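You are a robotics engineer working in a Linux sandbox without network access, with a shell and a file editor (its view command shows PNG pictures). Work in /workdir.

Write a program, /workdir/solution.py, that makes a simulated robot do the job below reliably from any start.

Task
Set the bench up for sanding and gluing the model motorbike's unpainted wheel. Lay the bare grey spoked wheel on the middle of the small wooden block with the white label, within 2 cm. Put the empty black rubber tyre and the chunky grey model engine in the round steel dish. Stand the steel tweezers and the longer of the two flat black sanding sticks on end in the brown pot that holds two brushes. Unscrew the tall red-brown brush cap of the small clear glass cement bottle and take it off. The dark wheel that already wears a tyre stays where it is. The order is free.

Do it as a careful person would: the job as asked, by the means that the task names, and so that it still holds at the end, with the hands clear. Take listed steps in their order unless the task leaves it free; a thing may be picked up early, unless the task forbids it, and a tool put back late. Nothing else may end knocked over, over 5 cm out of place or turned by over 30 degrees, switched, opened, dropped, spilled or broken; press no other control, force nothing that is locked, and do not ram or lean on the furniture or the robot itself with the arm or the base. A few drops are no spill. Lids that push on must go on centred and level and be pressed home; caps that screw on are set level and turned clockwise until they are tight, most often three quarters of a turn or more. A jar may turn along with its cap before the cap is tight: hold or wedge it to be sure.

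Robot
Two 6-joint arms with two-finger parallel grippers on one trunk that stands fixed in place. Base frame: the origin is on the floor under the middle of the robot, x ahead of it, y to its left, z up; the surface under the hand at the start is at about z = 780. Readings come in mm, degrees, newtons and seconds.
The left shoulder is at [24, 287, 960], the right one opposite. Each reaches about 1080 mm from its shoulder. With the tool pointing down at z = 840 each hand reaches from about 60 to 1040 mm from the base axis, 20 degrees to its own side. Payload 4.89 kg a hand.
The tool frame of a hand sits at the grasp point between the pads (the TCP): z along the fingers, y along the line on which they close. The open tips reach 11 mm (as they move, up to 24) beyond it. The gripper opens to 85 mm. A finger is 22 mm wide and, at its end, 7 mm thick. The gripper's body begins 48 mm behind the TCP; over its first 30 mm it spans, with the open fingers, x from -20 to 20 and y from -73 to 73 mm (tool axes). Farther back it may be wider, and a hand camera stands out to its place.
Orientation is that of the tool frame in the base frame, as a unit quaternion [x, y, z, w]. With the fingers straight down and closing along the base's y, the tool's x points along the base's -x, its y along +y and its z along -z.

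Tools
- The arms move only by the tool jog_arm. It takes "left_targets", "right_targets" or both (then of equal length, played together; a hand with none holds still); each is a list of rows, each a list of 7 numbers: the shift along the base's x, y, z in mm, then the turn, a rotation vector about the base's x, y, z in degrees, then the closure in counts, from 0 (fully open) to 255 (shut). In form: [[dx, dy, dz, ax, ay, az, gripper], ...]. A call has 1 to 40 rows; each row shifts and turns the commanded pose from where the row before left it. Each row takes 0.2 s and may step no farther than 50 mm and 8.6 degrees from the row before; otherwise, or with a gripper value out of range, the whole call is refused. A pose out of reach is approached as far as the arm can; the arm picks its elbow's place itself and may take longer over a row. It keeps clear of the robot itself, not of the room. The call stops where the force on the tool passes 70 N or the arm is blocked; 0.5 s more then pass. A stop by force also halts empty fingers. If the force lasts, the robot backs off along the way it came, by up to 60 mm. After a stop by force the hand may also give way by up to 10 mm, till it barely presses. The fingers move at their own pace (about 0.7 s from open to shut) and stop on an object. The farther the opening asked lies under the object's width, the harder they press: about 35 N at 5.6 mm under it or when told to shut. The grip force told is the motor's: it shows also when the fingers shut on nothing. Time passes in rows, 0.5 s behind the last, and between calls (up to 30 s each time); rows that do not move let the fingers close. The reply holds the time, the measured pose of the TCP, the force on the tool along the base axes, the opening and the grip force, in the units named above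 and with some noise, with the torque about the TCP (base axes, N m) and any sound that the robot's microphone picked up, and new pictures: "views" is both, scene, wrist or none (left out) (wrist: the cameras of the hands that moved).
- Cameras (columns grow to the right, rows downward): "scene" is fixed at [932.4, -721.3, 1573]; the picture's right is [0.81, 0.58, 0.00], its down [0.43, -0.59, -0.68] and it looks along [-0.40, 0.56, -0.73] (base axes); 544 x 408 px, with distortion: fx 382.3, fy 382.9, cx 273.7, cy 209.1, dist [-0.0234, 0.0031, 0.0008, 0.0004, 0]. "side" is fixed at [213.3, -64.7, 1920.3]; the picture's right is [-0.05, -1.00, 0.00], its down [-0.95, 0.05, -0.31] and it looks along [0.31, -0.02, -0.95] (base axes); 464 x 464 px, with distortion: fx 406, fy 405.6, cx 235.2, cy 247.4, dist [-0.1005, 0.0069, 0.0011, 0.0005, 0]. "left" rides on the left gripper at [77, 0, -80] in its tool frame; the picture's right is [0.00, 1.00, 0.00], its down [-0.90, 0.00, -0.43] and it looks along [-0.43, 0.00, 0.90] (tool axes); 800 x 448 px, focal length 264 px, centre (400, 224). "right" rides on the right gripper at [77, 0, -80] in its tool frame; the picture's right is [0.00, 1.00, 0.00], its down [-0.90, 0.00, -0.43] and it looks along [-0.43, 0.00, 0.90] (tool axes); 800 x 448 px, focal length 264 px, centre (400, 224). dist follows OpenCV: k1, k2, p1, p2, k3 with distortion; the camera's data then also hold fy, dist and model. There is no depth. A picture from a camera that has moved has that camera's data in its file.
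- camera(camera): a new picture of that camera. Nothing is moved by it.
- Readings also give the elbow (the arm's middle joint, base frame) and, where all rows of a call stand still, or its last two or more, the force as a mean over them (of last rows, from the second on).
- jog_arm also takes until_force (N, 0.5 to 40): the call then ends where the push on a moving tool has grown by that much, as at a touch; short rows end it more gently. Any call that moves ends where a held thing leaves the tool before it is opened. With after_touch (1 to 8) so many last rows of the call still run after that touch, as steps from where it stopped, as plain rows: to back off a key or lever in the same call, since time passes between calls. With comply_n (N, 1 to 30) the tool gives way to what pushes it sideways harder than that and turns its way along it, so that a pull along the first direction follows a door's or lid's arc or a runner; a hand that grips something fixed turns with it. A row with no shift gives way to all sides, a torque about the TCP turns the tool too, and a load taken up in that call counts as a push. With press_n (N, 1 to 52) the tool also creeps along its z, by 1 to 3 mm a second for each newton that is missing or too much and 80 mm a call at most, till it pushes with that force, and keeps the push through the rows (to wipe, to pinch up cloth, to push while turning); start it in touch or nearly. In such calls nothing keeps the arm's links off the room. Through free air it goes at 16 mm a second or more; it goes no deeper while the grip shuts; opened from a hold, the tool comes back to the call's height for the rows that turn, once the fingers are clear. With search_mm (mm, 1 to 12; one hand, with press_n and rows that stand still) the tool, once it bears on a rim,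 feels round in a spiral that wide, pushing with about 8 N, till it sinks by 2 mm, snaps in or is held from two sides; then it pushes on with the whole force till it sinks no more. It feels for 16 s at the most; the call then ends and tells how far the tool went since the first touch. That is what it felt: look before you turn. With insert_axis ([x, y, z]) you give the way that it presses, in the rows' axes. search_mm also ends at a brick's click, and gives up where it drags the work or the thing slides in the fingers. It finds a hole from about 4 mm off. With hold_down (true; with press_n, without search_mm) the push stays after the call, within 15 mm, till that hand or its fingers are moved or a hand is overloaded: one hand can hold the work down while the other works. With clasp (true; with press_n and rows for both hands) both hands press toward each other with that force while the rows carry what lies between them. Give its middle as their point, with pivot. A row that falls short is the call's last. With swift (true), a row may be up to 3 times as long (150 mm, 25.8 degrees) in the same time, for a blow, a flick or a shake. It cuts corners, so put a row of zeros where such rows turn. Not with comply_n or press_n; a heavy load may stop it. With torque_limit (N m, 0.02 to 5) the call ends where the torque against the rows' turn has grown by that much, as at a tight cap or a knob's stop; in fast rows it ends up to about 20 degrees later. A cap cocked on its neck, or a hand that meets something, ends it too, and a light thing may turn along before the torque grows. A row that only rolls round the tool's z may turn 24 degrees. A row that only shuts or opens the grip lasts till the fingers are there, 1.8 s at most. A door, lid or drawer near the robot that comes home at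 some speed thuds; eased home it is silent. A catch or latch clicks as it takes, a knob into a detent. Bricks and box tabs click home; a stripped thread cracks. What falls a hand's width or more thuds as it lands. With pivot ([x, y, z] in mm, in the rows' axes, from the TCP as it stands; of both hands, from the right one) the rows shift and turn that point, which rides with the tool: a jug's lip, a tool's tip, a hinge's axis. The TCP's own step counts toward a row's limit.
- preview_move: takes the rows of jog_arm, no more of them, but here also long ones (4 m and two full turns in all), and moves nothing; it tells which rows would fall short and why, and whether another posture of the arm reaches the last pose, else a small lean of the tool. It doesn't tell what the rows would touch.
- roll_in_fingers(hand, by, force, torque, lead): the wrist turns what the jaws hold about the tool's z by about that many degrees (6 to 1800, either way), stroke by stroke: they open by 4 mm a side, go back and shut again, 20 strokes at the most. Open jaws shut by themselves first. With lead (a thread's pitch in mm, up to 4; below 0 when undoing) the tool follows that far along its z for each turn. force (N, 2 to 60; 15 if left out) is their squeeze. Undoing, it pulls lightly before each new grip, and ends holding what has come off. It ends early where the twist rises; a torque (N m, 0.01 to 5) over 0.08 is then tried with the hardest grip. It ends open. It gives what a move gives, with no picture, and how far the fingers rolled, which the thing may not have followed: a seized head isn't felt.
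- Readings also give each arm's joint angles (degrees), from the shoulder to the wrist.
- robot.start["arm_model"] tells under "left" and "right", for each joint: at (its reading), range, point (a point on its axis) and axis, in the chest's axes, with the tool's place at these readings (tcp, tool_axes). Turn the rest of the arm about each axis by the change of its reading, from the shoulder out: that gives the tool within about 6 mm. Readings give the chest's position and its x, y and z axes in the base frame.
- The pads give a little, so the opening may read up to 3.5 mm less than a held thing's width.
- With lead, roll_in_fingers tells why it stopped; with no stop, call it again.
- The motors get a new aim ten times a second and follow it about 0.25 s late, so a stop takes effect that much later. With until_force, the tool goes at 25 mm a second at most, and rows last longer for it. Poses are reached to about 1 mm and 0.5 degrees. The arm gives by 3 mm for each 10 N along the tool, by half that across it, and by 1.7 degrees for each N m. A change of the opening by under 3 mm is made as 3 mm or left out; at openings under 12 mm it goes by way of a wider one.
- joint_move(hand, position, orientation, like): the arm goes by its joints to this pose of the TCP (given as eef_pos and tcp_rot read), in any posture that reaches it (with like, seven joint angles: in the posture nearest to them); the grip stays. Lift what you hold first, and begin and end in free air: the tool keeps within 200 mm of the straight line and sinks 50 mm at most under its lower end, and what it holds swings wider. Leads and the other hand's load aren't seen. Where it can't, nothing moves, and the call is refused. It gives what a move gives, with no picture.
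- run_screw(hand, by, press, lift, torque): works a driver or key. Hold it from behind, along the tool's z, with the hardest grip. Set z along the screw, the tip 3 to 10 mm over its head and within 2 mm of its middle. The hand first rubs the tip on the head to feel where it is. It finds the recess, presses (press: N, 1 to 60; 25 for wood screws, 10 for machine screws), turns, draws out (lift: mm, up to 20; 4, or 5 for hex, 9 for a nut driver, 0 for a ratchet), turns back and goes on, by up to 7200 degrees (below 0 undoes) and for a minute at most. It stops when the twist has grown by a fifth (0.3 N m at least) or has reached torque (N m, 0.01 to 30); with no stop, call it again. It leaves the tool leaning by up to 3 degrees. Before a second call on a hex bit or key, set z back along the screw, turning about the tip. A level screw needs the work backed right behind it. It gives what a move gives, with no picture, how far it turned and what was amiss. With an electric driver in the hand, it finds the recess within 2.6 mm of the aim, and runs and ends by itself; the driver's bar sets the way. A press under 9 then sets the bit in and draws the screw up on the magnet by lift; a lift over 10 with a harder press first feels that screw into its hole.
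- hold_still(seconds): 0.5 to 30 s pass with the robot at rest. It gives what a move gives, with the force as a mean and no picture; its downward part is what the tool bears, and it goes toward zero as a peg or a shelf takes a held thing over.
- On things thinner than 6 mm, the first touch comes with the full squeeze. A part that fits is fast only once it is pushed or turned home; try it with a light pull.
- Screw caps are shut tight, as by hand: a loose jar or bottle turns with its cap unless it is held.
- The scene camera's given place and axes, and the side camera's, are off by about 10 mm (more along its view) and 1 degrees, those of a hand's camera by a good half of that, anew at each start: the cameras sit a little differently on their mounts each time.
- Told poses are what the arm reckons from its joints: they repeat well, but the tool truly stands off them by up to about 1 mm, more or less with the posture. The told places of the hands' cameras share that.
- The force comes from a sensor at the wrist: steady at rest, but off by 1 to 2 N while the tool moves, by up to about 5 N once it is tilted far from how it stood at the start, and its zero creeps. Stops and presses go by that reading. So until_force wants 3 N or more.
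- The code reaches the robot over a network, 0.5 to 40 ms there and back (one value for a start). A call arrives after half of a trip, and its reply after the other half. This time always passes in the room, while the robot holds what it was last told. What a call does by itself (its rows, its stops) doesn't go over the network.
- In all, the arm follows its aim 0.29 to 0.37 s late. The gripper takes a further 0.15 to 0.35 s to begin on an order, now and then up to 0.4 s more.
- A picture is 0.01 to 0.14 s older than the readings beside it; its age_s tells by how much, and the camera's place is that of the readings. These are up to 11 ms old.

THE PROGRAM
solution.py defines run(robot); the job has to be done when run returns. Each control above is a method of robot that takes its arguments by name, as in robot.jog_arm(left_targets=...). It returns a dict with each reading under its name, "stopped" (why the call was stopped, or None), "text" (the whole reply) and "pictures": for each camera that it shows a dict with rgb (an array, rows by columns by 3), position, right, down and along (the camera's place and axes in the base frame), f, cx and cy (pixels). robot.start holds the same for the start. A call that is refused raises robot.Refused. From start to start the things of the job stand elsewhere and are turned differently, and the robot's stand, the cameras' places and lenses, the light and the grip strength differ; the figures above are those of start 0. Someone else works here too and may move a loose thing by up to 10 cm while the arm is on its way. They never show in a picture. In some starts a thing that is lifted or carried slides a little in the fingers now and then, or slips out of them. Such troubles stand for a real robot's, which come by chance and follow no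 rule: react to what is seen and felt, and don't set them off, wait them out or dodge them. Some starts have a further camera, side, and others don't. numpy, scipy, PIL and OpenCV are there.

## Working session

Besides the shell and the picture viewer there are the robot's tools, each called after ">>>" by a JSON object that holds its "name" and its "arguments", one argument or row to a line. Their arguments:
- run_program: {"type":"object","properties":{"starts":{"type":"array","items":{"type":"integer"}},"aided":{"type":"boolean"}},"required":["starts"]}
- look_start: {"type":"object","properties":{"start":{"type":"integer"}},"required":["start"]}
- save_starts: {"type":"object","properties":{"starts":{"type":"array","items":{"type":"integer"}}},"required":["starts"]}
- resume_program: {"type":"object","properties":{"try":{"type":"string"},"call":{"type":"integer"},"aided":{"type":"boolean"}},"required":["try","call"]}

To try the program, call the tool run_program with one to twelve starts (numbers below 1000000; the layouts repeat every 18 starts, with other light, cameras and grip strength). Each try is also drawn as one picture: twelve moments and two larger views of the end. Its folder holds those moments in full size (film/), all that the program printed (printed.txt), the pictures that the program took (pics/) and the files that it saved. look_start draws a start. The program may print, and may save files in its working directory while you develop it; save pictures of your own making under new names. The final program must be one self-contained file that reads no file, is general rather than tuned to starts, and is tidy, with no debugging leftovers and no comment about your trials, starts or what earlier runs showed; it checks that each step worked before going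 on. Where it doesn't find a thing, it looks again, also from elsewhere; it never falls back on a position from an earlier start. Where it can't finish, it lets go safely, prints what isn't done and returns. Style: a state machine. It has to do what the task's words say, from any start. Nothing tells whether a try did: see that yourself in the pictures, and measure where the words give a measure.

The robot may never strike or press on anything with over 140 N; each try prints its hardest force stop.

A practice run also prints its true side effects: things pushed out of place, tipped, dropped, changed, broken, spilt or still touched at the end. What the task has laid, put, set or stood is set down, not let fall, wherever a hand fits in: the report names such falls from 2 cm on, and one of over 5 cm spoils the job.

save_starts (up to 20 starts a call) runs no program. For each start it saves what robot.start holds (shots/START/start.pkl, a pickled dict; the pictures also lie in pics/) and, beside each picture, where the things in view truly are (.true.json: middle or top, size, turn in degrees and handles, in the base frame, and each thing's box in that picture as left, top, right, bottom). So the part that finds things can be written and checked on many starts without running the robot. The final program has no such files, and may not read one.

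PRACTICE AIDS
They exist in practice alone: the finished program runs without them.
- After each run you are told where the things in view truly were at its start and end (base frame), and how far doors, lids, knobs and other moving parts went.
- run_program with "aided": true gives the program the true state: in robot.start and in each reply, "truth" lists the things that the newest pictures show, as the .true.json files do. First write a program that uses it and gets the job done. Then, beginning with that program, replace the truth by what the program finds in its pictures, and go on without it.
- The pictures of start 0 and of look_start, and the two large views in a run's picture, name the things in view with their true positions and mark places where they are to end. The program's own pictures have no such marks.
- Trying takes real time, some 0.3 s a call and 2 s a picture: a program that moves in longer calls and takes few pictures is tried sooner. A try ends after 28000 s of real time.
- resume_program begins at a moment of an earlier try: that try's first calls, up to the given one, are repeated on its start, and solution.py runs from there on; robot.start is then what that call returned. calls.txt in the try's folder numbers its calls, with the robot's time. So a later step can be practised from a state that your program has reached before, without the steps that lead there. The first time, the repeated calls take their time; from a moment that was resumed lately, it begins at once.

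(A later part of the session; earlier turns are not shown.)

```bash
cd /workdir && cat src/30_rig.py src/40_bench.py
```

```text
# ---------------------------------------------------------------------------- moving

# Room that the arms keep out of, as boxes (low corner, high corner).
FIXTURES = np.array([
    [[900, -2000, 1190], [2000, 2000, 2000]],       # the shelf
    [[1120, -2000, 0], [2000, 2000, 2000]],         # the wall
    [[-200, -50, 0], [50, 50, 2000]],               # the robot's mast
    [[-200, -600, 0], [175, 600, 800]],             # the robot's mounting plate
], float)
LAMP_CORNER = np.array([690.0, 420.0, 1175.0])      # until it is seen, the lamp may hang anywhere beyond this
LAMP_RADIUS = 85.0
CLEAR = 6.0             # the margin that is kept on the way
BENCH_GRID = Grid(120.0, -700.0, 201, 281, 5.0)


class Setback(Exception):
    """A step did not work; the state machine decides what follows."""


class NoWay(Setback):
    """A pose can't be reached; nothing has moved."""


class Moved(Setback):
    """A thing is not where it was seen a moment ago."""


class Lost(Moved):
    """A thing is nowhere near where it was expected."""

    def __init__(self, shape):
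        super().__init__(f"the {shape.name} is not to be seen")
        self.shape = shape


class Relief:
    """How high things stand on the bench, for keeping hands and loads clear of them."""

    def __init__(self, height):
        self.height, self.cache = height, {}

    def gap(self, centres, radii):
        """Height of each ball above the lowest place where it could rest."""
        gaps = np.empty(centres.shape[:-1])
        sizes = np.ceil(radii / 5) * 5
        for size in np.unique(sizes):
            if size not in self.cache:
                span = np.arange(-size, size + 1, BENCH_GRID.cell)
                depth = size ** 2 - span[:, None] ** 2 - span ** 2
                self.cache[size] = ndimage.grey_dilation(self.height, footprint=depth >= 0, structure=np.sqrt(np.abs(depth)))
            part = centres[..., sizes == size, :]
            gaps[..., sizes == size] = part[..., 2] - BENCH_GRID.sample(self.cache[size], part) + size - radii[sizes == size]
        return gaps


class Rig:
    """The robot: checked routes, moves, readings and pictures."""

    def __init__(self, robot):
        self.robot, self.reply = robot, robot.start
        self.left, self.right = Arm("left", robot.start), Arm("right", robot.start)
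        self.mounts = {}
        self.lamp = LAMP_CORNER
        self.relief = Relief(np.full((BENCH_GRID.rows, BENCH_GRID.cols), BENCH + 135))

    def other(self, arm):
        return self.left if arm is self.right else self.right

    def reading(self, arm, name):
        return np.array(self.reply[f"{arm.name}_{name}"], float)

    def gaps(self, arm, poses, opening=None, other_pose=None, other_opening=None):
        """Three margins for each pose: of the arm to its joint limits, the room, itself and the other arm;
        of the hand to the things on the bench; and of the fingers and their load to these."""
        slack, centres, radii = arm.posture(poses, opening)
        outside = np.maximum(FIXTURES[:, 0] - centres[:, :, None], centres[:, :, None] - FIXTURES[:, 1])
        room = np.minimum(np.linalg.norm(np.maximum(outside, 0), axis=-1).min(-1),
                          np.linalg.norm(np.maximum(self.lamp - centres, 0), axis=-1) - LAMP_RADIUS) - radii
        own = np.linalg.norm(centres[:, :-16, None] - centres[:, None, -13:], axis=-1) - radii[:-16, None] - radii[-13:]
        own[:, :13] -= 16       # the robot keeps its gripper this much farther from its forearm
        other = self.other(arm)
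        _, balls, sizes = other.posture(other.pose if other_pose is None else other_pose, other_opening)
        apart = np.linalg.norm(centres[:, :, None] - balls[0], axis=-1) - radii[:, None] - sizes
        apart[:, :4, :4] = np.inf
        apart[:, :, -5:] -= 35  # and its arm this much farther from the other upper arm
        floor = self.relief.gap(centres, radii)
        tips = np.r_[:4, len(hand_balls(0)) + np.arange(len(arm.load))]
        return np.array([np.min([slack, room.min(1) + 5, own.min((1, 2)), apart.min((1, 2)), floor[:, -16:].min(1) - 8], 0),
                         np.delete(floor, tips, 1).min(1), floor[:, tips].min(1)])

    def routes(self, arm, start, goal):
        """Clear ways (up, across, down) between two poses as lists of corner poses, the straightest and lowest first."""
        ends, lifts = (start, np.array(goal, float)), np.arange(0, 300, 10)
        columns = [self.gaps(arm, [raised(end, by) for by in lifts])[0] for end in ends]
        margin = min(CLEAR, columns[0][0] - 1, columns[1][0] - 1)
        ceilings = [end[2] + lifts[np.cumprod(column >= margin).sum() - 1] for end, column in zip(ends, columns)]
        detours = [None] + [(x, y * arm.inward) for x, y in ((560, -150), (480, 50), (620, -350), (680, 0))]
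        for detour, level in itertools.product(detours if columns[1][0] > 0 else [], (0, 10, 20, 35, 50, 75, 110, 150, 200, 260)):
            level += min(end[2] for end in ends)
            corners = [raised(end, np.clip(level, end[2], ceiling) - end[2]) for end, ceiling in zip(ends, ceilings)] + [ends[1]]
            if detour:
                middle = (corners[0] + corners[1]) / 2
                corners.insert(1, np.array([*detour, max(level, middle[2]), middle[3], 0.0]))
            legs = [between(a, b, 15, 6) for a, b in zip([start] + corners, corners)]
            gaps = self.gaps(arm, np.vstack(legs))
            if gaps[0].min() >= margin and gaps[1:, len(legs[0]) - 1:-len(legs[-1])].min() >= CLEAR:
                yield corners

    def above(self, arm, pose, least=0.0):
        """The lowest pose over the given one at which the hand and its load are clear of the bench."""
        poses = np.array([raised(pose, by) for by in np.arange(least, 200, 5)])
        return poses[np.argmax(self.gaps(arm, poses)[1:].min(0) >= CLEAR)]

    @staticmethod
    def rows(arm, poses):
        """The rows that take a hand through poses, as an argument of jog_arm."""
        closure = int(round(255 * (1 - arm.opening / FULL_OPEN)))
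        places, axes = np.vstack([arm.pose, poses])[:, :3], np.concatenate([[arm.axes], tool_axes(poses)])
        turns = Rotation.from_matrix(axes[1:] @ axes[:-1].transpose(0, 2, 1)).as_rotvec(degrees=True)
        return {arm.name + "_targets": [[*row, closure] for row in np.hstack([np.diff(places, axis=0), turns]).round(4).tolist()]}

    def follow(self, arm, poses, opening=None, **options):
        """Plays one row for each pose. Returns why the move stopped, or None."""
        arm.opening = arm.opening if opening is None else float(np.clip(opening, 0, FULL_OPEN))
        for first in range(0, len(poses), 40):
            part = np.array(poses[first:first + 40], float)
            self.reply = self.robot.jog_arm(**self.rows(arm, part), **options)
            arm.pose, arm.axes = part[-1], tool_axes(part[-1])
            if self.reply["stopped"] or np.linalg.norm(self.reading(arm, "eef_pos") - arm.pose[:3]) > 12 or "out of reach" in self.reply["text"]:
                arm.adopt(self.reply)
                return self.reply["stopped"] or "the arm fell short"
        return None

    def move(self, arm, corners, step=45.0):
        """Moves through corner poses and insists on arriving."""
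        corners = [arm.pose] + list(corners)
        poses = []
        for a, b in zip(corners, corners[1:]):
            if np.abs(b - a).max() > 0.01:
                leg = between(a, b, step)
                poses += [*leg, b] if len(leg) > 1 else [b]
        why = self.follow(arm, poses + [corners[-1]])
        if why:
            raise Setback(f"the {arm.name} hand was stopped: {why}")

    def travel(self, arm, goal):
        """Goes to a pose by the first clear way that the robot itself expects to manage."""
        by_rest = (out + back for back in itertools.islice(self.routes(arm, arm.rest, goal), 3)
                   for out in itertools.islice(self.routes(arm, arm.pose, arm.rest), 3))
        for corners in itertools.chain(itertools.islice(self.routes(arm, arm.pose, goal), 15), by_rest):
            poses = np.vstack([between(a, b, 120, 25) for a, b in zip([arm.pose] + corners, corners)])
            if "fall short" not in self.robot.preview_move(**self.rows(arm, poses[:40]))["text"]:
                return self.move(arm, corners, 30.0 if len(arm.load) else 45.0)
        raise NoWay(f"there is no clear way for the {arm.name} hand")

    def rise(self, arm):
        """Takes a hand straight up until it is clear of the bench."""
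        self.move(arm, [self.above(arm, arm.pose)], 15)

    def park(self, arm):
        """Takes a hand out to its own side, clear of the work."""
        if np.abs(arm.pose - arm.rest).max() > 5:
            self.travel(arm, arm.rest)

    def feel(self, arm, goal, force=4.0):
        """Creeps towards a pose until something resists. Returns the distance left, or None if nothing did."""
        why = self.follow(arm, [*between(arm.pose, goal, 4.0), goal], until_force=force)
        if why and "as was asked" not in why:
            raise Setback(f"the {arm.name} hand was stopped: {why}")
        return float(np.linalg.norm(arm.pose[:3] - goal[:3])) if why else None

    def grip(self, arm, opening):
        """Drives the fingers and returns the opening that they come to."""
        self.follow(arm, [arm.pose], opening)
        return float(self.reading(arm, "opening"))

    def gripping(self, arm, width, leeway):
        """Whether the fingers press on something of a given width."""
        return abs(self.reading(arm, "opening") - width) <= leeway and self.reading(arm, "grip_force") > 2.5

    def holding(self, arm, width, leeway):
        """Whether a hand that has lifted a thing still has it."""
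        return len(arm.load) > 0 and self.gripping(arm, width, leeway)

    def let_go(self, arm, wider, back=45.0):
        """Opens the fingers and draws them back."""
        self.grip(arm, self.reading(arm, "opening") + wider)
        arm.load = NO_LOAD
        self.move(arm, [drawn_back(arm.pose, back)], 10)

    def put_down(self, arm):
        """Lowers what a hand holds until it rests on whatever is under it, and lets it go."""
        self.feel(arm, raised(arm.pose, BENCH - arm.pose[2]), 3.5)
        self.let_go(arm, 12)

    def look(self, arm):
        picture = self.robot.camera(camera=arm.name)["pictures"][arm.name]
        pose, opening = arm.measured(self.reply), float(self.reading(arm, "opening"))
        hulls = [pose[:3] + hull @ tool_axes(pose).T for hull in finger_hulls(opening)]
        balls = []
        for each in (arm, self.other(arm)):
            _, centres, radii = each.posture(each.pose)
            balls.append(np.column_stack([centres[0], radii * 1.15]))
        return View(picture, arm.name, hulls, np.vstack([balls[0][len(hand_balls(0)):], balls[1]]), self.mounts.get(arm.name))


# ---------------------------------------------------------------------------- knowing the bench

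# Poses of the left hand from which the bench is surveyed; the right hand mirrors them.
SURVEY = np.array([(470, 350, 1020, 20, -20), (340, 170, 1020, -20, -15), (480, 60, 1020, -40, 0), (560, 180, 1000, 50, 0),
                   (640, 120, 1000, -60, -20), (730, 110, 990, 35, -5), (770, 20, 980, -15, 10),
                   (800, 130, 985, -80, -10), (800, 60, 985, 80, -10)], float)
LAMP_SURVEY = np.array([(640, 120, 1090, 30, 85), (600, 220, 1100, 30, 85), (480, 300, 1090, 30, 85)], float)
SURVEY_GRID = Grid(200.0, -600.0, 450, 600, 2.0)
UNSEEN = BENCH + 60     # how high things are taken to stand where no picture tells
BLOCK_TOP, DISH_FLOOR, POT_FLOOR = 16.0, 14.0, 9.0                      # heights over their feet
LEDGES = {BLOCK: (BLOCK_TOP,), DISH: (DISH_FLOOR, 41.0), POT: (85.0,)}  # on which a stray thing may come to lie


def find_lamp(views):
    """The middle of the lamp's head, just behind the brightest patch that all views agree on; or None."""
    places = np.moveaxis(np.mgrid[600:1000:6, 340:800:6, 1100:1240:6], 0, -1).astype(float)
    glow = []
    for view in views:
        light = view.rgb.mean(2)
        stand_out = (cv2.GaussianBlur(light, (0, 0), 10) - cv2.GaussianBlur(light, (0, 0), 35)) * view.free
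        glow.append(pick(stand_out, view.project(places).reshape(len(places), -1, 2)).reshape(places.shape[:-1]))
    glow = np.min(glow, 0)
    return places[glow > 0.85 * glow.max()].mean(0) + [-12, 15, 15] if glow.max() > 25 else None


class Bench:
    """Where the things are, and the looking that finds it out."""

    def __init__(self, rig):
        self.rig = rig
        self.heights = np.full((BENCH_GRID.rows, BENCH_GRID.cols), UNSEEN)
        self.leads = {shape: [] for shape in SHAPES}    # places where a thing may be
        self.spots = {}                                 # where each thing was last seen
        self.doubted = {}                               # where a glance last failed to confirm a thing
        self.handled = set()                            # things that have been touched, and so may have fallen
        self.origins = {}                               # where each thing was first lifted from
        self.first_views, self.cover = [], None         # the bench as it was found, and how well each cell was seen
        self.placed = {}                                # for each cargo that has been set down, the side of its goal
        self.scan = None                                # the latest close look

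    @staticmethod
    def under(place, radius):
        return np.linalg.norm(BENCH_GRID.points() - place[:2], axis=-1) < radius

    def footprint(self, shape):
        """The cells under a thing and just around it."""
        return np.any([self.under(self.spots[shape].point(x, y, 0), radius + 7) for x, y, radius, _ in shape.body], 0)

    def shape_relief(self, without=None):
        """Gives the rig the measured heights with the known things on them, less one that is to be taken."""
        height = self.heights.copy()
        if without:
            cells = self.footprint(without)
            height[cells] = np.minimum(height[cells], self.spots[without].at[2])
        cylinders = [(spot.point(x, y, top), radius + 1) for shape, spot in self.spots.items() if shape is not without
                     for x, y, radius, top in shape.body]
        for cargo, side in self.placed.items():
            out, radius, top = cargo.heap
            cylinders.append((self.spots[cargo.goal].at + out * heading(side) + [0, 0, top], radius))
        for top, radius in cylinders:
            cells = self.under(top, radius)
            height[cells] = np.maximum(height[cells], top[2])
        self.rig.relief = Relief(height)

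    def remove(self, shape):
        """Forgets a thing's place once it has been lifted from there."""
        cells, place = self.footprint(shape), self.spots.pop(shape).at
        self.heights[cells] = np.minimum(self.heights[cells], place[2])
        self.leads[shape] = []
        self.origins.setdefault(shape, place)
        self.shape_relief()

    def measure(self, scan):
        measured = scan.heights()
        top = ndimage.maximum_filter(np.where(scan.litter(), np.fmax(measured, MAT) + 2.5, np.nan_to_num(measured)), 2)
        seen = np.pad(ndimage.binary_erosion(~np.isnan(measured), iterations=3)[1:-1, 1:-1], 1)
        known = scan.grid.sample(seen.astype(float), BENCH_GRID.points()) > 0.99
        self.heights[known] = scan.grid.sample(top, BENCH_GRID.points())[known]

    def credit(self, shape, spot):
        """The score of a sighting. Once a thing has been lifted, what lay elsewhere from the start is something else."""
        score = spot.score + shape.least - spot.look.least
        if shape not in self.origins or spot.distance(self.origins[shape]) < 60:
            return score
        before = fit(self.first_views, spot.look, spot, spot.at[2] + np.array([-1, 1]), (1.0, 0.4)).score
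        return score - max(before - 0.15, 0) if BENCH_GRID.sample(self.cover, spot.at) > 0.8 else 0.0

    def sightings(self, scan, shape):
        """The likeliest spots of a thing in a scan, the best first. One that has been handled may lie on others."""
        found = scan.find(shape, MAT - 1, 4, 4)
        if shape in self.handled:
            fallen = FALLEN.get(shape, [])
            found += [spot for look in fallen for spot in scan.find(look, MAT - 1, 4, 4)]
            found += [spot for look in [shape, *fallen] for spot in scan.find(look, MAT + 8, 5, 2)]
            for goal, ledges in LEDGES.items():
                foot = self.spots[goal].at
                near = Scan(scan.views, Grid.around(foot, 143.5, 1.5))
                for ledge, look in itertools.product(ledges if scan.grid.holds(foot) else [], fallen or [shape]):
                    found += [spot for spot in near.find(look, foot[2] + ledge, 4, 2) if spot.distance(foot) < 70]
        return best_first(replace(spot, score=self.credit(shape, spot)) for spot in found)

    def views_from(self, arm, poses):
        """Pictures from those of some poses that a hand can get to."""
        views = []
        self.rig.park(self.rig.other(arm))
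        for pose in poses:
            with suppress(NoWay):
                self.rig.travel(arm, pose)
                views.append(self.rig.look(arm))
        return views

    def survey_with(self, arm, aside):
        """Views of one side of the bench. They also tell how the camera sits, and more are taken till they agree."""
        views = []
        for shift in aside + np.array([0, -30, 30]):
            views += self.views_from(arm, (SURVEY + [0, shift, 0, shift / 2, 0]) * [1, -arm.inward, 1, -arm.inward, 1])
            mount = adjust(views, np.zeros(6), (1, 6))
            if mount is not None:
                self.rig.mounts.setdefault(arm.name, mount)
                for view in views:
                    view.mask_robot(13)
                break
        return views

    def survey(self, shapes, aside=0.0):
        """Looks over the whole bench with both hands, and notes where the given things may be."""
        rig = self.rig
        views = self.survey_with(rig.left, aside)
        if rig.lamp is LAMP_CORNER:
            upward = self.views_from(rig.left, LAMP_SURVEY)
            lamp = find_lamp(upward) if len(upward) > 1 else None
            rig.lamp = LAMP_CORNER if lamp is None else lamp
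        scan = Scan(views + self.survey_with(rig.right, aside), SURVEY_GRID)
        self.measure(scan)
        if not self.first_views:
            self.first_views, self.cover = scan.views, sum(view.weight(BENCH_GRID, MAT) for view in scan.views)
        for shape in shapes:
            self.leads[shape] = self.sightings(scan, shape)
            if shape not in self.handled:
                self.spots[shape] = self.leads[shape][0]
        self.shape_relief()

    def viewpoints(self, point):
        """A hand, and four poses around a point from which it sees the point well; the best choices first."""
        rig = self.rig
        first, second = sorted((rig.left, rig.right), key=lambda arm: np.linalg.norm(arm.pose[:2] - point[:2]) - 2000 * len(arm.load))
        bother = {first: 0, second: 200 if len(first.load) else 22}
        options = itertools.product(bother, (190, 230, 160, 280), (0, -15, 15, -30, -42), range(-180, 181, 20))
        for arm, height, tilt, turn in sorted(options, key=lambda o: bother[o[0]] + abs(o[1] - 190) / 2 + abs(o[2]) + abs(o[3]) / 5):
            yaw, back = bearing(point[:2] - arm.base[:2]) + turn, height * np.tan(np.radians(tilt + 13))
            eyes = [point + [0, 0, height] - heading(yaw) * (back + a) + heading(yaw + 90) * b for a, b in ((50, 0), (0, 70), (-50, 0), (0, -70))]
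            poses = np.array([pose_with(eye, CAMERA_IN_TOOL, yaw, tilt) for eye in eyes])
            if rig.gaps(arm, poses, other_pose=rig.other(arm).rest).min() > CLEAR + 2:
                yield arm, poses

    def inspect(self, point):
        """Looks closely at a point from all sides, and tells whether that could be done."""
        for arm, poses in itertools.islice(self.viewpoints(point), 3):
            views = self.views_from(arm, poses)
            if len(views) > 2:
                self.scan = Scan(views, Grid.around(point, 161.5, 1.5))
                self.measure(self.scan)
                self.shape_relief()
                return True
        return False

    def suspect(self, shape, place):
        """Notes that a thing was near a place, but may have been moved or have rolled away from it."""
        place = np.array([*place[:2], MAT])
        around = [Spot(place + 130 * heading(angle), 0.0, shape.least) for angle in range(0, 360, 90)]
        others = [Spot(lead.at, lead.turn, min(lead.score, shape.least - 0.01)) for lead in self.leads[shape] if lead.distance(place) > 140]
        self.leads[shape] = [Spot(place, 0.0, 1.0), *around, *others]

    def locate(self, shape):
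        """Follows up the leads of a thing until one that has been seen closely beats all others."""
        for _ in range(10):
            leads = [lead for lead in self.leads[shape] if lead.score >= shape.least - (0 if lead.close else 0.15)
                     and BENCH_GRID.sample(self.cover, lead.at) > 0.5]
            if not leads:
                break
            lead, *self.leads[shape] = sorted(leads, key=lambda lead: -lead.score - (0 if lead.close else 0.06))
            if lead.close:
                self.leads[shape].append(lead)
                self.spots[shape] = lead
                self.shape_relief()
                return lead
            if self.inspect(lead.point(0, 0, shape.height * 0.8)):
                self.note(shape, lead.at)
        raise Lost(shape)

    def note(self, shape, centre):
        """Takes what the latest close look shows of a thing in place of the leads near its centre."""
        found = self.sightings(self.scan, shape)
        for spot in found:
            spot.close = spot.distance(centre) < 60
        kept = [lead for lead in self.leads[shape] if lead.distance(centre) > 90 or lead.close]
        self.leads[shape] = kept + [spot for spot in found if spot.score > shape.least - 0.1]

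    def confirm(self, arm, shape, hover):
        """Takes a hand to where it sees a thing from near a hover pose, and insists that the thing has stayed put."""
        rig, spot = self.rig, self.spots[shape]
        look = spot.look
        point, yaw, tilt = spot.point(0, 0, shape.height), hover[3], np.clip(hover[4], -35, 20)
        eye = point + 115 * ([0, 0, 1] - heading(yaw) * np.tan(np.radians(min(tilt + 22, 25))))
        sights = [rig.above(arm, pose) for pose in (pose_with(eye, CAMERA_IN_TOOL, yaw, tilt), raised(hover, 30), hover)]
        rig.travel(arm, sights[np.argmax(rig.gaps(arm, sights)[0] > 2)])
        view = rig.look(arm)
        seen = fit([view], look, spot, (spot.at[2], spot.at[2]), (0.5, 0.4))
        plain, visible = (values[0, :look.wanted] for values in showing([view], look, seen.pose))
        stayed = seen.distance(spot.at) < 5 and plain.sum() / (np.sum(visible / (visible + 0.1)) + 0.5) > look.least - 0.05
        found_again = shape in self.doubted and self.doubted[shape].distance(spot.at) < 4
        if not stayed and not found_again:
            self.doubted[shape] = spot
            self.suspect(shape, spot.at)
            raise Moved(f"the {shape.name} is no longer where it was")

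    def has_arrived(self, cargo):
        """Tells from the latest close look, which was of its goal, whether a thing is in its place."""
        seen, goal = self.sightings(self.scan, cargo.shape)[0], self.spots[cargo.goal]
        if cargo.in_place(seen, goal, self.scan.views):
            return True
        self.suspect(cargo.shape, (seen if seen.score > cargo.shape.least else goal).at)
        self.placed.pop(cargo, None)
        return False

    def revisit(self, shape):
        """Looks closely at a thing once more."""
        self.suspect(shape, self.spots[shape].at)
        return self.locate(shape)
```

```bash
cd /workdir && cat src/50_cargo.py
```

```text
# ---------------------------------------------------------------------------- ways to take and to set down

def pad_point(width, tilt, depth):
    """The middle of that part of a pad which lies within a depth of its lowest point: in the tool frame, and its height."""
    x, z = np.meshgrid(np.linspace(-11, 11, 45), tip_reach(width) - np.linspace(0, 37, 75))
    height = -x * np.sin(np.radians(tilt)) - z * np.cos(np.radians(tilt))
    height -= height.min()
    low = height <= depth
    return np.array([x[low].mean(), 0.0, z[low].mean()]), height[low].mean()


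@dataclass
class Grasp:
    """A way to hold a thing: the hand's pose, and how the thing then lies in the tool frame."""
    arm: Arm
    pose: np.ndarray
    spot: Spot
    contact: np.ndarray     # where the pads bear on it, in the tool frame
    droop: float = 0.0      # how far it has swung about that point since

    def in_tool(self, x, y, z):
        point = tool_axes(self.pose).T @ (self.spot.point(x, y, z) - self.pose[:3])
        return self.contact + Rotation.from_rotvec([0, -self.droop, 0], degrees=True).apply(point - self.contact)


@dataclass
class Seat:
    """A way to set a thing down: the hand's pose, where that puts the thing from the middle of its goal, and a merit."""
    pose: np.ndarray
    offset: np.ndarray
    merit: float = 0.0


class Cargo:
    """A thing that has to go into or onto another."""
    shape = goal = None
    width = leeway = gape = 0.0     # the opening that holds it, by how much that may differ, and the opening on the way
    tips = depth = 0.0              # how far the fingertips stay above the ground, and how far the pads reach up the thing
    tilts = (0, 15, -15, 28)
    rests = (-9.0, 9.0)             # between which heights over its seat it may come to rest
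    release = 9.0                   # how far the fingers open to let go
    heap = ()                       # the room it takes at its goal: distance from the middle, radius, height

    def holds(self, spot):
        """Places between the pads (x, y in the thing's frame), each with a yaw of the hand."""
        raise NotImplementedError

    def seats(self, grasp, goal, taken):
        """The ways to set the thing down, given the sides of the goal (as bearings) that are taken."""
        raise NotImplementedError

    def grasps(self, arm, spot):
        for tilt in self.tilts:
            contact, height = pad_point(self.width, tilt, self.depth)
            for (x, y), yaw in self.holds(spot):
                point = spot.point(x, y, self.tips + height)
                for unwrapped in arm.yaws(yaw, point):
                    yield Grasp(arm, pose_with(point, contact, unwrapped, tilt), spot, contact)

    def seize(self, rig, arm):
        """Shuts the fingers bit by bit till they press lightly."""
        for opening in np.arange(self.width + 4, max(self.width - 12, -3), -3.2):
            rig.grip(arm, opening)
            if rig.reading(arm, "grip_force") > 10:
                break

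    def balls(self, grasp):
        """The held thing as balls in the tool frame that reach no lower than its foot."""
        radii = np.minimum(self.shape.body[:, 2], 24)
        return np.array([[*grasp.in_tool(x, y, min(radius, top * 0.9)), radius] for (x, y, _, top), radius in zip(self.shape.body, radii)])

    def droop(self, bench, grasp, hover):
        """How far the held thing has swung in the fingers; that matters to a long one only."""
        return grasp.droop

    def inside(self, spot, goal):
        return spot.distance(goal.at) < 40 and spot.at[2] < goal.at[2] + self.goal.height - 8

    def in_place(self, seen, goal, views):
        """Whether the thing, let go at its goal, is in it: it is not seen lying beside it or across its rim."""
        return seen.score < self.shape.least or self.inside(seen, goal)


class Wheel(Cargo):
    shape, goal, heap = WHEEL, BLOCK, (0, 30, 32)
    width, leeway, gape, tips, depth = 56, 3.5, 69, 2, 11

    def holds(self, spot):
        return [((0, 0), yaw) for yaw in range(0, 360, 15)]

    def seats(self, grasp, goal, taken):
        return [Seat(pose_with(goal.point(0, 0, BLOCK_TOP), grasp.in_tool(0, 0, 0), yaw, grasp.pose[4]), np.zeros(3)) for yaw in range(0, 360, 20)]

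    def in_place(self, seen, goal, views):
        return seen.score > self.shape.least and seen.distance(goal.at) < 12


class Engine(Cargo):
    """Held across its crankcase, and laid to one side of the dish's floor."""
    shape, goal, heap = ENGINE, DISH, (14, 30, 42)
    width, leeway, gape, tips, depth = 28, 4.5, 46, 8, 13

    def holds(self, spot):
        return [((0, 0), spot.turn + turn) for turn in (0, 180)]

    def seats(self, grasp, goal, taken):
        return [Seat(pose_with(goal.point(0, 0, DISH_FLOOR) + 14 * heading(side), grasp.in_tool(-6, 0, 0), side + turn, grasp.pose[4]), 14 * heading(side))
                for side in range(0, 360, 20) for turn in (-90, 90)]


class Tyre(Cargo):
    """Squeezed gently from outside, where it can't catch on a finger. It tips between the pads as it comes to lean on the engine."""
    shape, goal, heap = TYRE, DISH, (0, 40, 62)
    width, leeway, gape, tips, depth = 47, 4, 72, -1, 11
    rests, release = (-9.0, 34.0), 21.0

    def holds(self, spot):
        return [((0, 0), yaw) for yaw in range(0, 360, 10)]

    def seize(self, rig, arm):
        """The fingertips swing down as they squash it, so the hand rises between two grips."""
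        rig.grip(arm, self.width + 9)
        rig.move(arm, [drawn_back(arm.pose, 2.5)])
        rig.grip(arm, self.width)

    def seats(self, grasp, goal, taken):
        sides = [(taken[0] + 180 + off, -abs(off) / 3) for off in (0, -15, 15, -30, 30)] if taken else [(side, 0) for side in range(0, 360, 20)]
        out = 7.0 if taken else 1.0
        return [Seat(pose_with(goal.point(0, 0, DISH_FLOOR) + out * heading(side), grasp.in_tool(0, 0, 0), side + turn, grasp.pose[4]), out * heading(side), merit)
                for side, merit in sides for turn in (0, 180)]

    def in_place(self, seen, goal, views):
        if seen.score > self.shape.least:
            return self.inside(seen, goal)
        floor, shifts = goal.point(0, 0, DISH_FLOOR), range(-16, 17, 4)
        for shape in map(leaning_tyre, (33, 20, 48)):
            poses = np.array([[*(floor + [x, y, 0]), turn] for x, y, turn in itertools.product(shifts, shifts, shape.turns)])
            spots = [Spot(pose[:3], pose[3]) for pose in poses[np.argsort(-match(views, shape, poses))[:3]]]
            if max(fit(views, shape, spot, floor[2] + np.array([-4, 8])).score for spot in spots) > shape.least:
                return True
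        return False


class LongTool(Cargo):
    """Held near one end by a slanting hand, turned upright, and stood beside the brushes, leaning a little outwards."""
    goal = POT
    length = inset = 0.0
    ends = skews = ()       # the ends by which it may be held (the sign of x), and how far it may be turned off the pot's wall
    tips, rests, release = 0.7, (-5.5, 18.0), 10.0
    places = ((0, 22, 0), (0, 18, -3), (0, 26, -5), (-8, 21, -5), (8, 21, -5), (0, 14, -6))     # along the brushes, beside them, merit
    lean = 6.0

    def holds(self, spot):
        return [((end * (self.length / 2 - self.inset), 0), spot.turn + turn) for end in self.ends for turn in (0, 180)]

    def foot(self, grasp):
        """The free end, in the tool frame."""
        return max((grasp.in_tool(end * self.length / 2, 0, 2) for end in (-1, 1)), key=np.linalg.norm)

    def grasps(self, arm, spot):
        return (grasp for grasp in super().grasps(arm, spot) if self.foot(grasp)[2] > grasp.contact[2])

    def seats(self, grasp, goal, taken):
        foot = self.foot(grasp)
        upright = np.degrees(np.arctan2(*(foot - grasp.contact)[::2]))
        seats = []
        for sign, (x, y, merit), skew, turn in itertools.product((-1, 1), self.places, self.skews, (0, 180)):
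            side, place = goal.turn + 90 * sign, goal.point(x, sign * y, POT_FLOOR)
            crowded = any(abs(wrap(side - other)) < 60 for other in taken)
            pose = pose_with(place, foot, side + skew + turn, upright + (self.lean if turn else -self.lean))
            seats.append(Seat(pose, place - goal.at, merit - abs(skew) / 8 - 12 * crowded))
        return seats


class Tweezers(LongTool):
    shape, ends, skews, heap = TWEEZERS, (-1,), (0, -25, 25, -50, 50), (36, 30, 113)
    length, inset, width, leeway, gape, depth = 105, 14, 5, 3.6, 17, 6
    tilts = (-30, -20, -40, 30)


class Stick(LongTool):
    shape, ends, skews, heap = STICK, (-1, 1), (0, -20, 20), (36, 38, 143)
    length, inset, width, leeway, gape, depth = 135, 20, 21.5, 3, 33, 3.5
    tilts = (-30, -20, -40)

    def droop(self, bench, grasp, hover):
        """Follows the stick's edges in the hand's pictures: the farther it has swung, the sooner they end.

        The pictures are taken high over the pot, where its dark mouth is not behind the stick."""
        views = bench.views_from(grasp.arm, [raised(hover, 90), raised(hover, 50)])
        if not views:
            return grasp.droop
        pose = grasp.arm.measured(bench.rig.reply)

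        def pixels(points):
            return views[-1].project(pose[:3] + points @ tool_axes(pose).T)

        shares = np.arange(0.3, 1.6, 0.005)
        axis = grasp.contact + (self.foot(grasp) - grasp.contact) * shares[:, None]
        shifts = np.array([near + (far - near) * shares for near in np.arange(-3, 3.1, 0.5) for far in near + np.arange(-5, 5.1, 0.5)])
        support = 0
        for side in (-self.width / 2, self.width / 2):
            lines = pixels(axis + (side + shifts)[..., None] * [0, 1, 0])
            edges = np.mean([edge_along(view, lines[:, :-1], lines[:, 1:]) for view in views], 0)
            support = support + np.cumsum(edges - 0.35, 1).max(0)
        angles = np.arange(-12, 25, 0.5)
        feet = pixels(np.array([self.foot(replace(grasp, droop=angle)) for angle in angles]))
        scores = np.interp(-feet[:, 1], -pixels(axis)[1:, 1], support) - 0.3 * np.abs(angles)
        return angles[np.argmax(scores)] if scores.max() > 40 else grasp.droop


def ease(rig, arm, poses, opening, weights):
    """How comfortable each pose is; minus infinity where the arm can't take it.

    The weights tell how much it matters that the hand, and the fingertips, are clear of things on the bench."""
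    free, hand, tips = rig.gaps(arm, poses, opening, rig.other(arm).rest)
    turned = np.abs(np.asarray(poses)[:, 3] - [bearing(pose[:2] - arm.base[:2]) for pose in poses])
    merit = np.minimum(free, 25) / 3 + weights[0] * np.minimum(hand, 5) + weights[1] * np.minimum(tips, 0) - turned / 40
    return np.where((free > 3) & (hand > -8), merit, -np.inf)


def underfoot(rig, poses, cargo):
    """For each pose, how far things on the bench stand up into the way of the fingertips."""
    corners = [(x, side * (cargo.gape / 2 + y), tip_reach(cargo.width)) for x in (-12, -4, 4, 12) for side in (-1, 1) for y in (-2, 3, 8)]
    points = poses[:, None, :3] + np.einsum("nij,kj->nki", tool_axes(poses), corners)
    return np.maximum(BENCH_GRID.sample(rig.relief.height, points) - points[..., 2], 0).max(1)


def choose_seat(rig, cargo, grasp, goal, taken, refused=()):
    """The best way to set a held thing down, unlike those that were refused before; or None."""
    arm = grasp.arm
    seats = [replace(seat, pose=np.r_[seat.pose[:3], yaw, seat.pose[4]]) for seat in cargo.seats(grasp, goal, taken)
             for yaw in arm.yaws(seat.pose[3], seat.pose)]
    if not seats:
        return None
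    poses, offsets = np.array([seat.pose for seat in seats]), np.array([seat.offset for seat in seats])
    merits = np.minimum(ease(rig, arm, poses, cargo.width, (1, 0)), ease(rig, arm, raised(poses, cargo.goal.height + 25), cargo.width, (0, 0)) + 3)
    merits += [seat.merit - abs(seat.pose[3] - grasp.pose[3]) / 60 for seat in seats]
    for seat in refused:
        merits -= 2 * (np.abs(poses[:, 3] - seat.pose[3]) < 12) + 4 * (np.linalg.norm(offsets - seat.offset, axis=1) < 3)
    load, arm.load = arm.load, cargo.balls(grasp)
    hovers = ((k, rig.above(arm, poses[k], 20)) for k in np.argsort(-merits)[:30] if np.isfinite(merits[k]))
    best = next((k for k, hover in hovers if np.isfinite(ease(rig, arm, [hover], cargo.width, (0, 0))[0])), None)
    arm.load = load
    return None if best is None else replace(seats[best], merit=merits[best])


def choose_grasp(rig, cargo, spot, goal, taken, failed):
    """The best grasp from which the thing can be set down as well, unlike those that have failed; or None."""
    best, best_merit = None, -np.inf
    for arm in (rig.left, rig.right):
        grasps = list(cargo.grasps(arm, spot))
        poses = np.array([grasp.pose for grasp in grasps])
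        merits = np.minimum(ease(rig, arm, poses, cargo.gape, (1, 1.5)), ease(rig, arm, raised(poses, 50), cargo.gape, (0, 0)) + 5)
        merits -= np.abs(poses[:, 4] - cargo.tilts[0]) / 3 + 2 * underfoot(rig, poses, cargo)
        for grasp in failed:
            alike = (np.abs(wrap(poses[:, 3] - grasp.pose[3], 180)) < 25) & (np.linalg.norm(poses[:, :2] - grasp.pose[:2], axis=1) < 15)
            merits -= alike * (6 + 4 * (grasp.arm is arm) + 4 * (np.abs(poses[:, 3:] - grasp.pose[3:]).max(1) < 5))
        for k in np.argsort(-merits):
            if merits[k] + 10 < best_merit or not np.isfinite(merits[k]):
                break
            seat = choose_seat(rig, cargo, grasps[k], goal, taken)
            if seat and merits[k] + seat.merit > best_merit:
                best, best_merit = grasps[k], merits[k] + seat.merit
    return best
```

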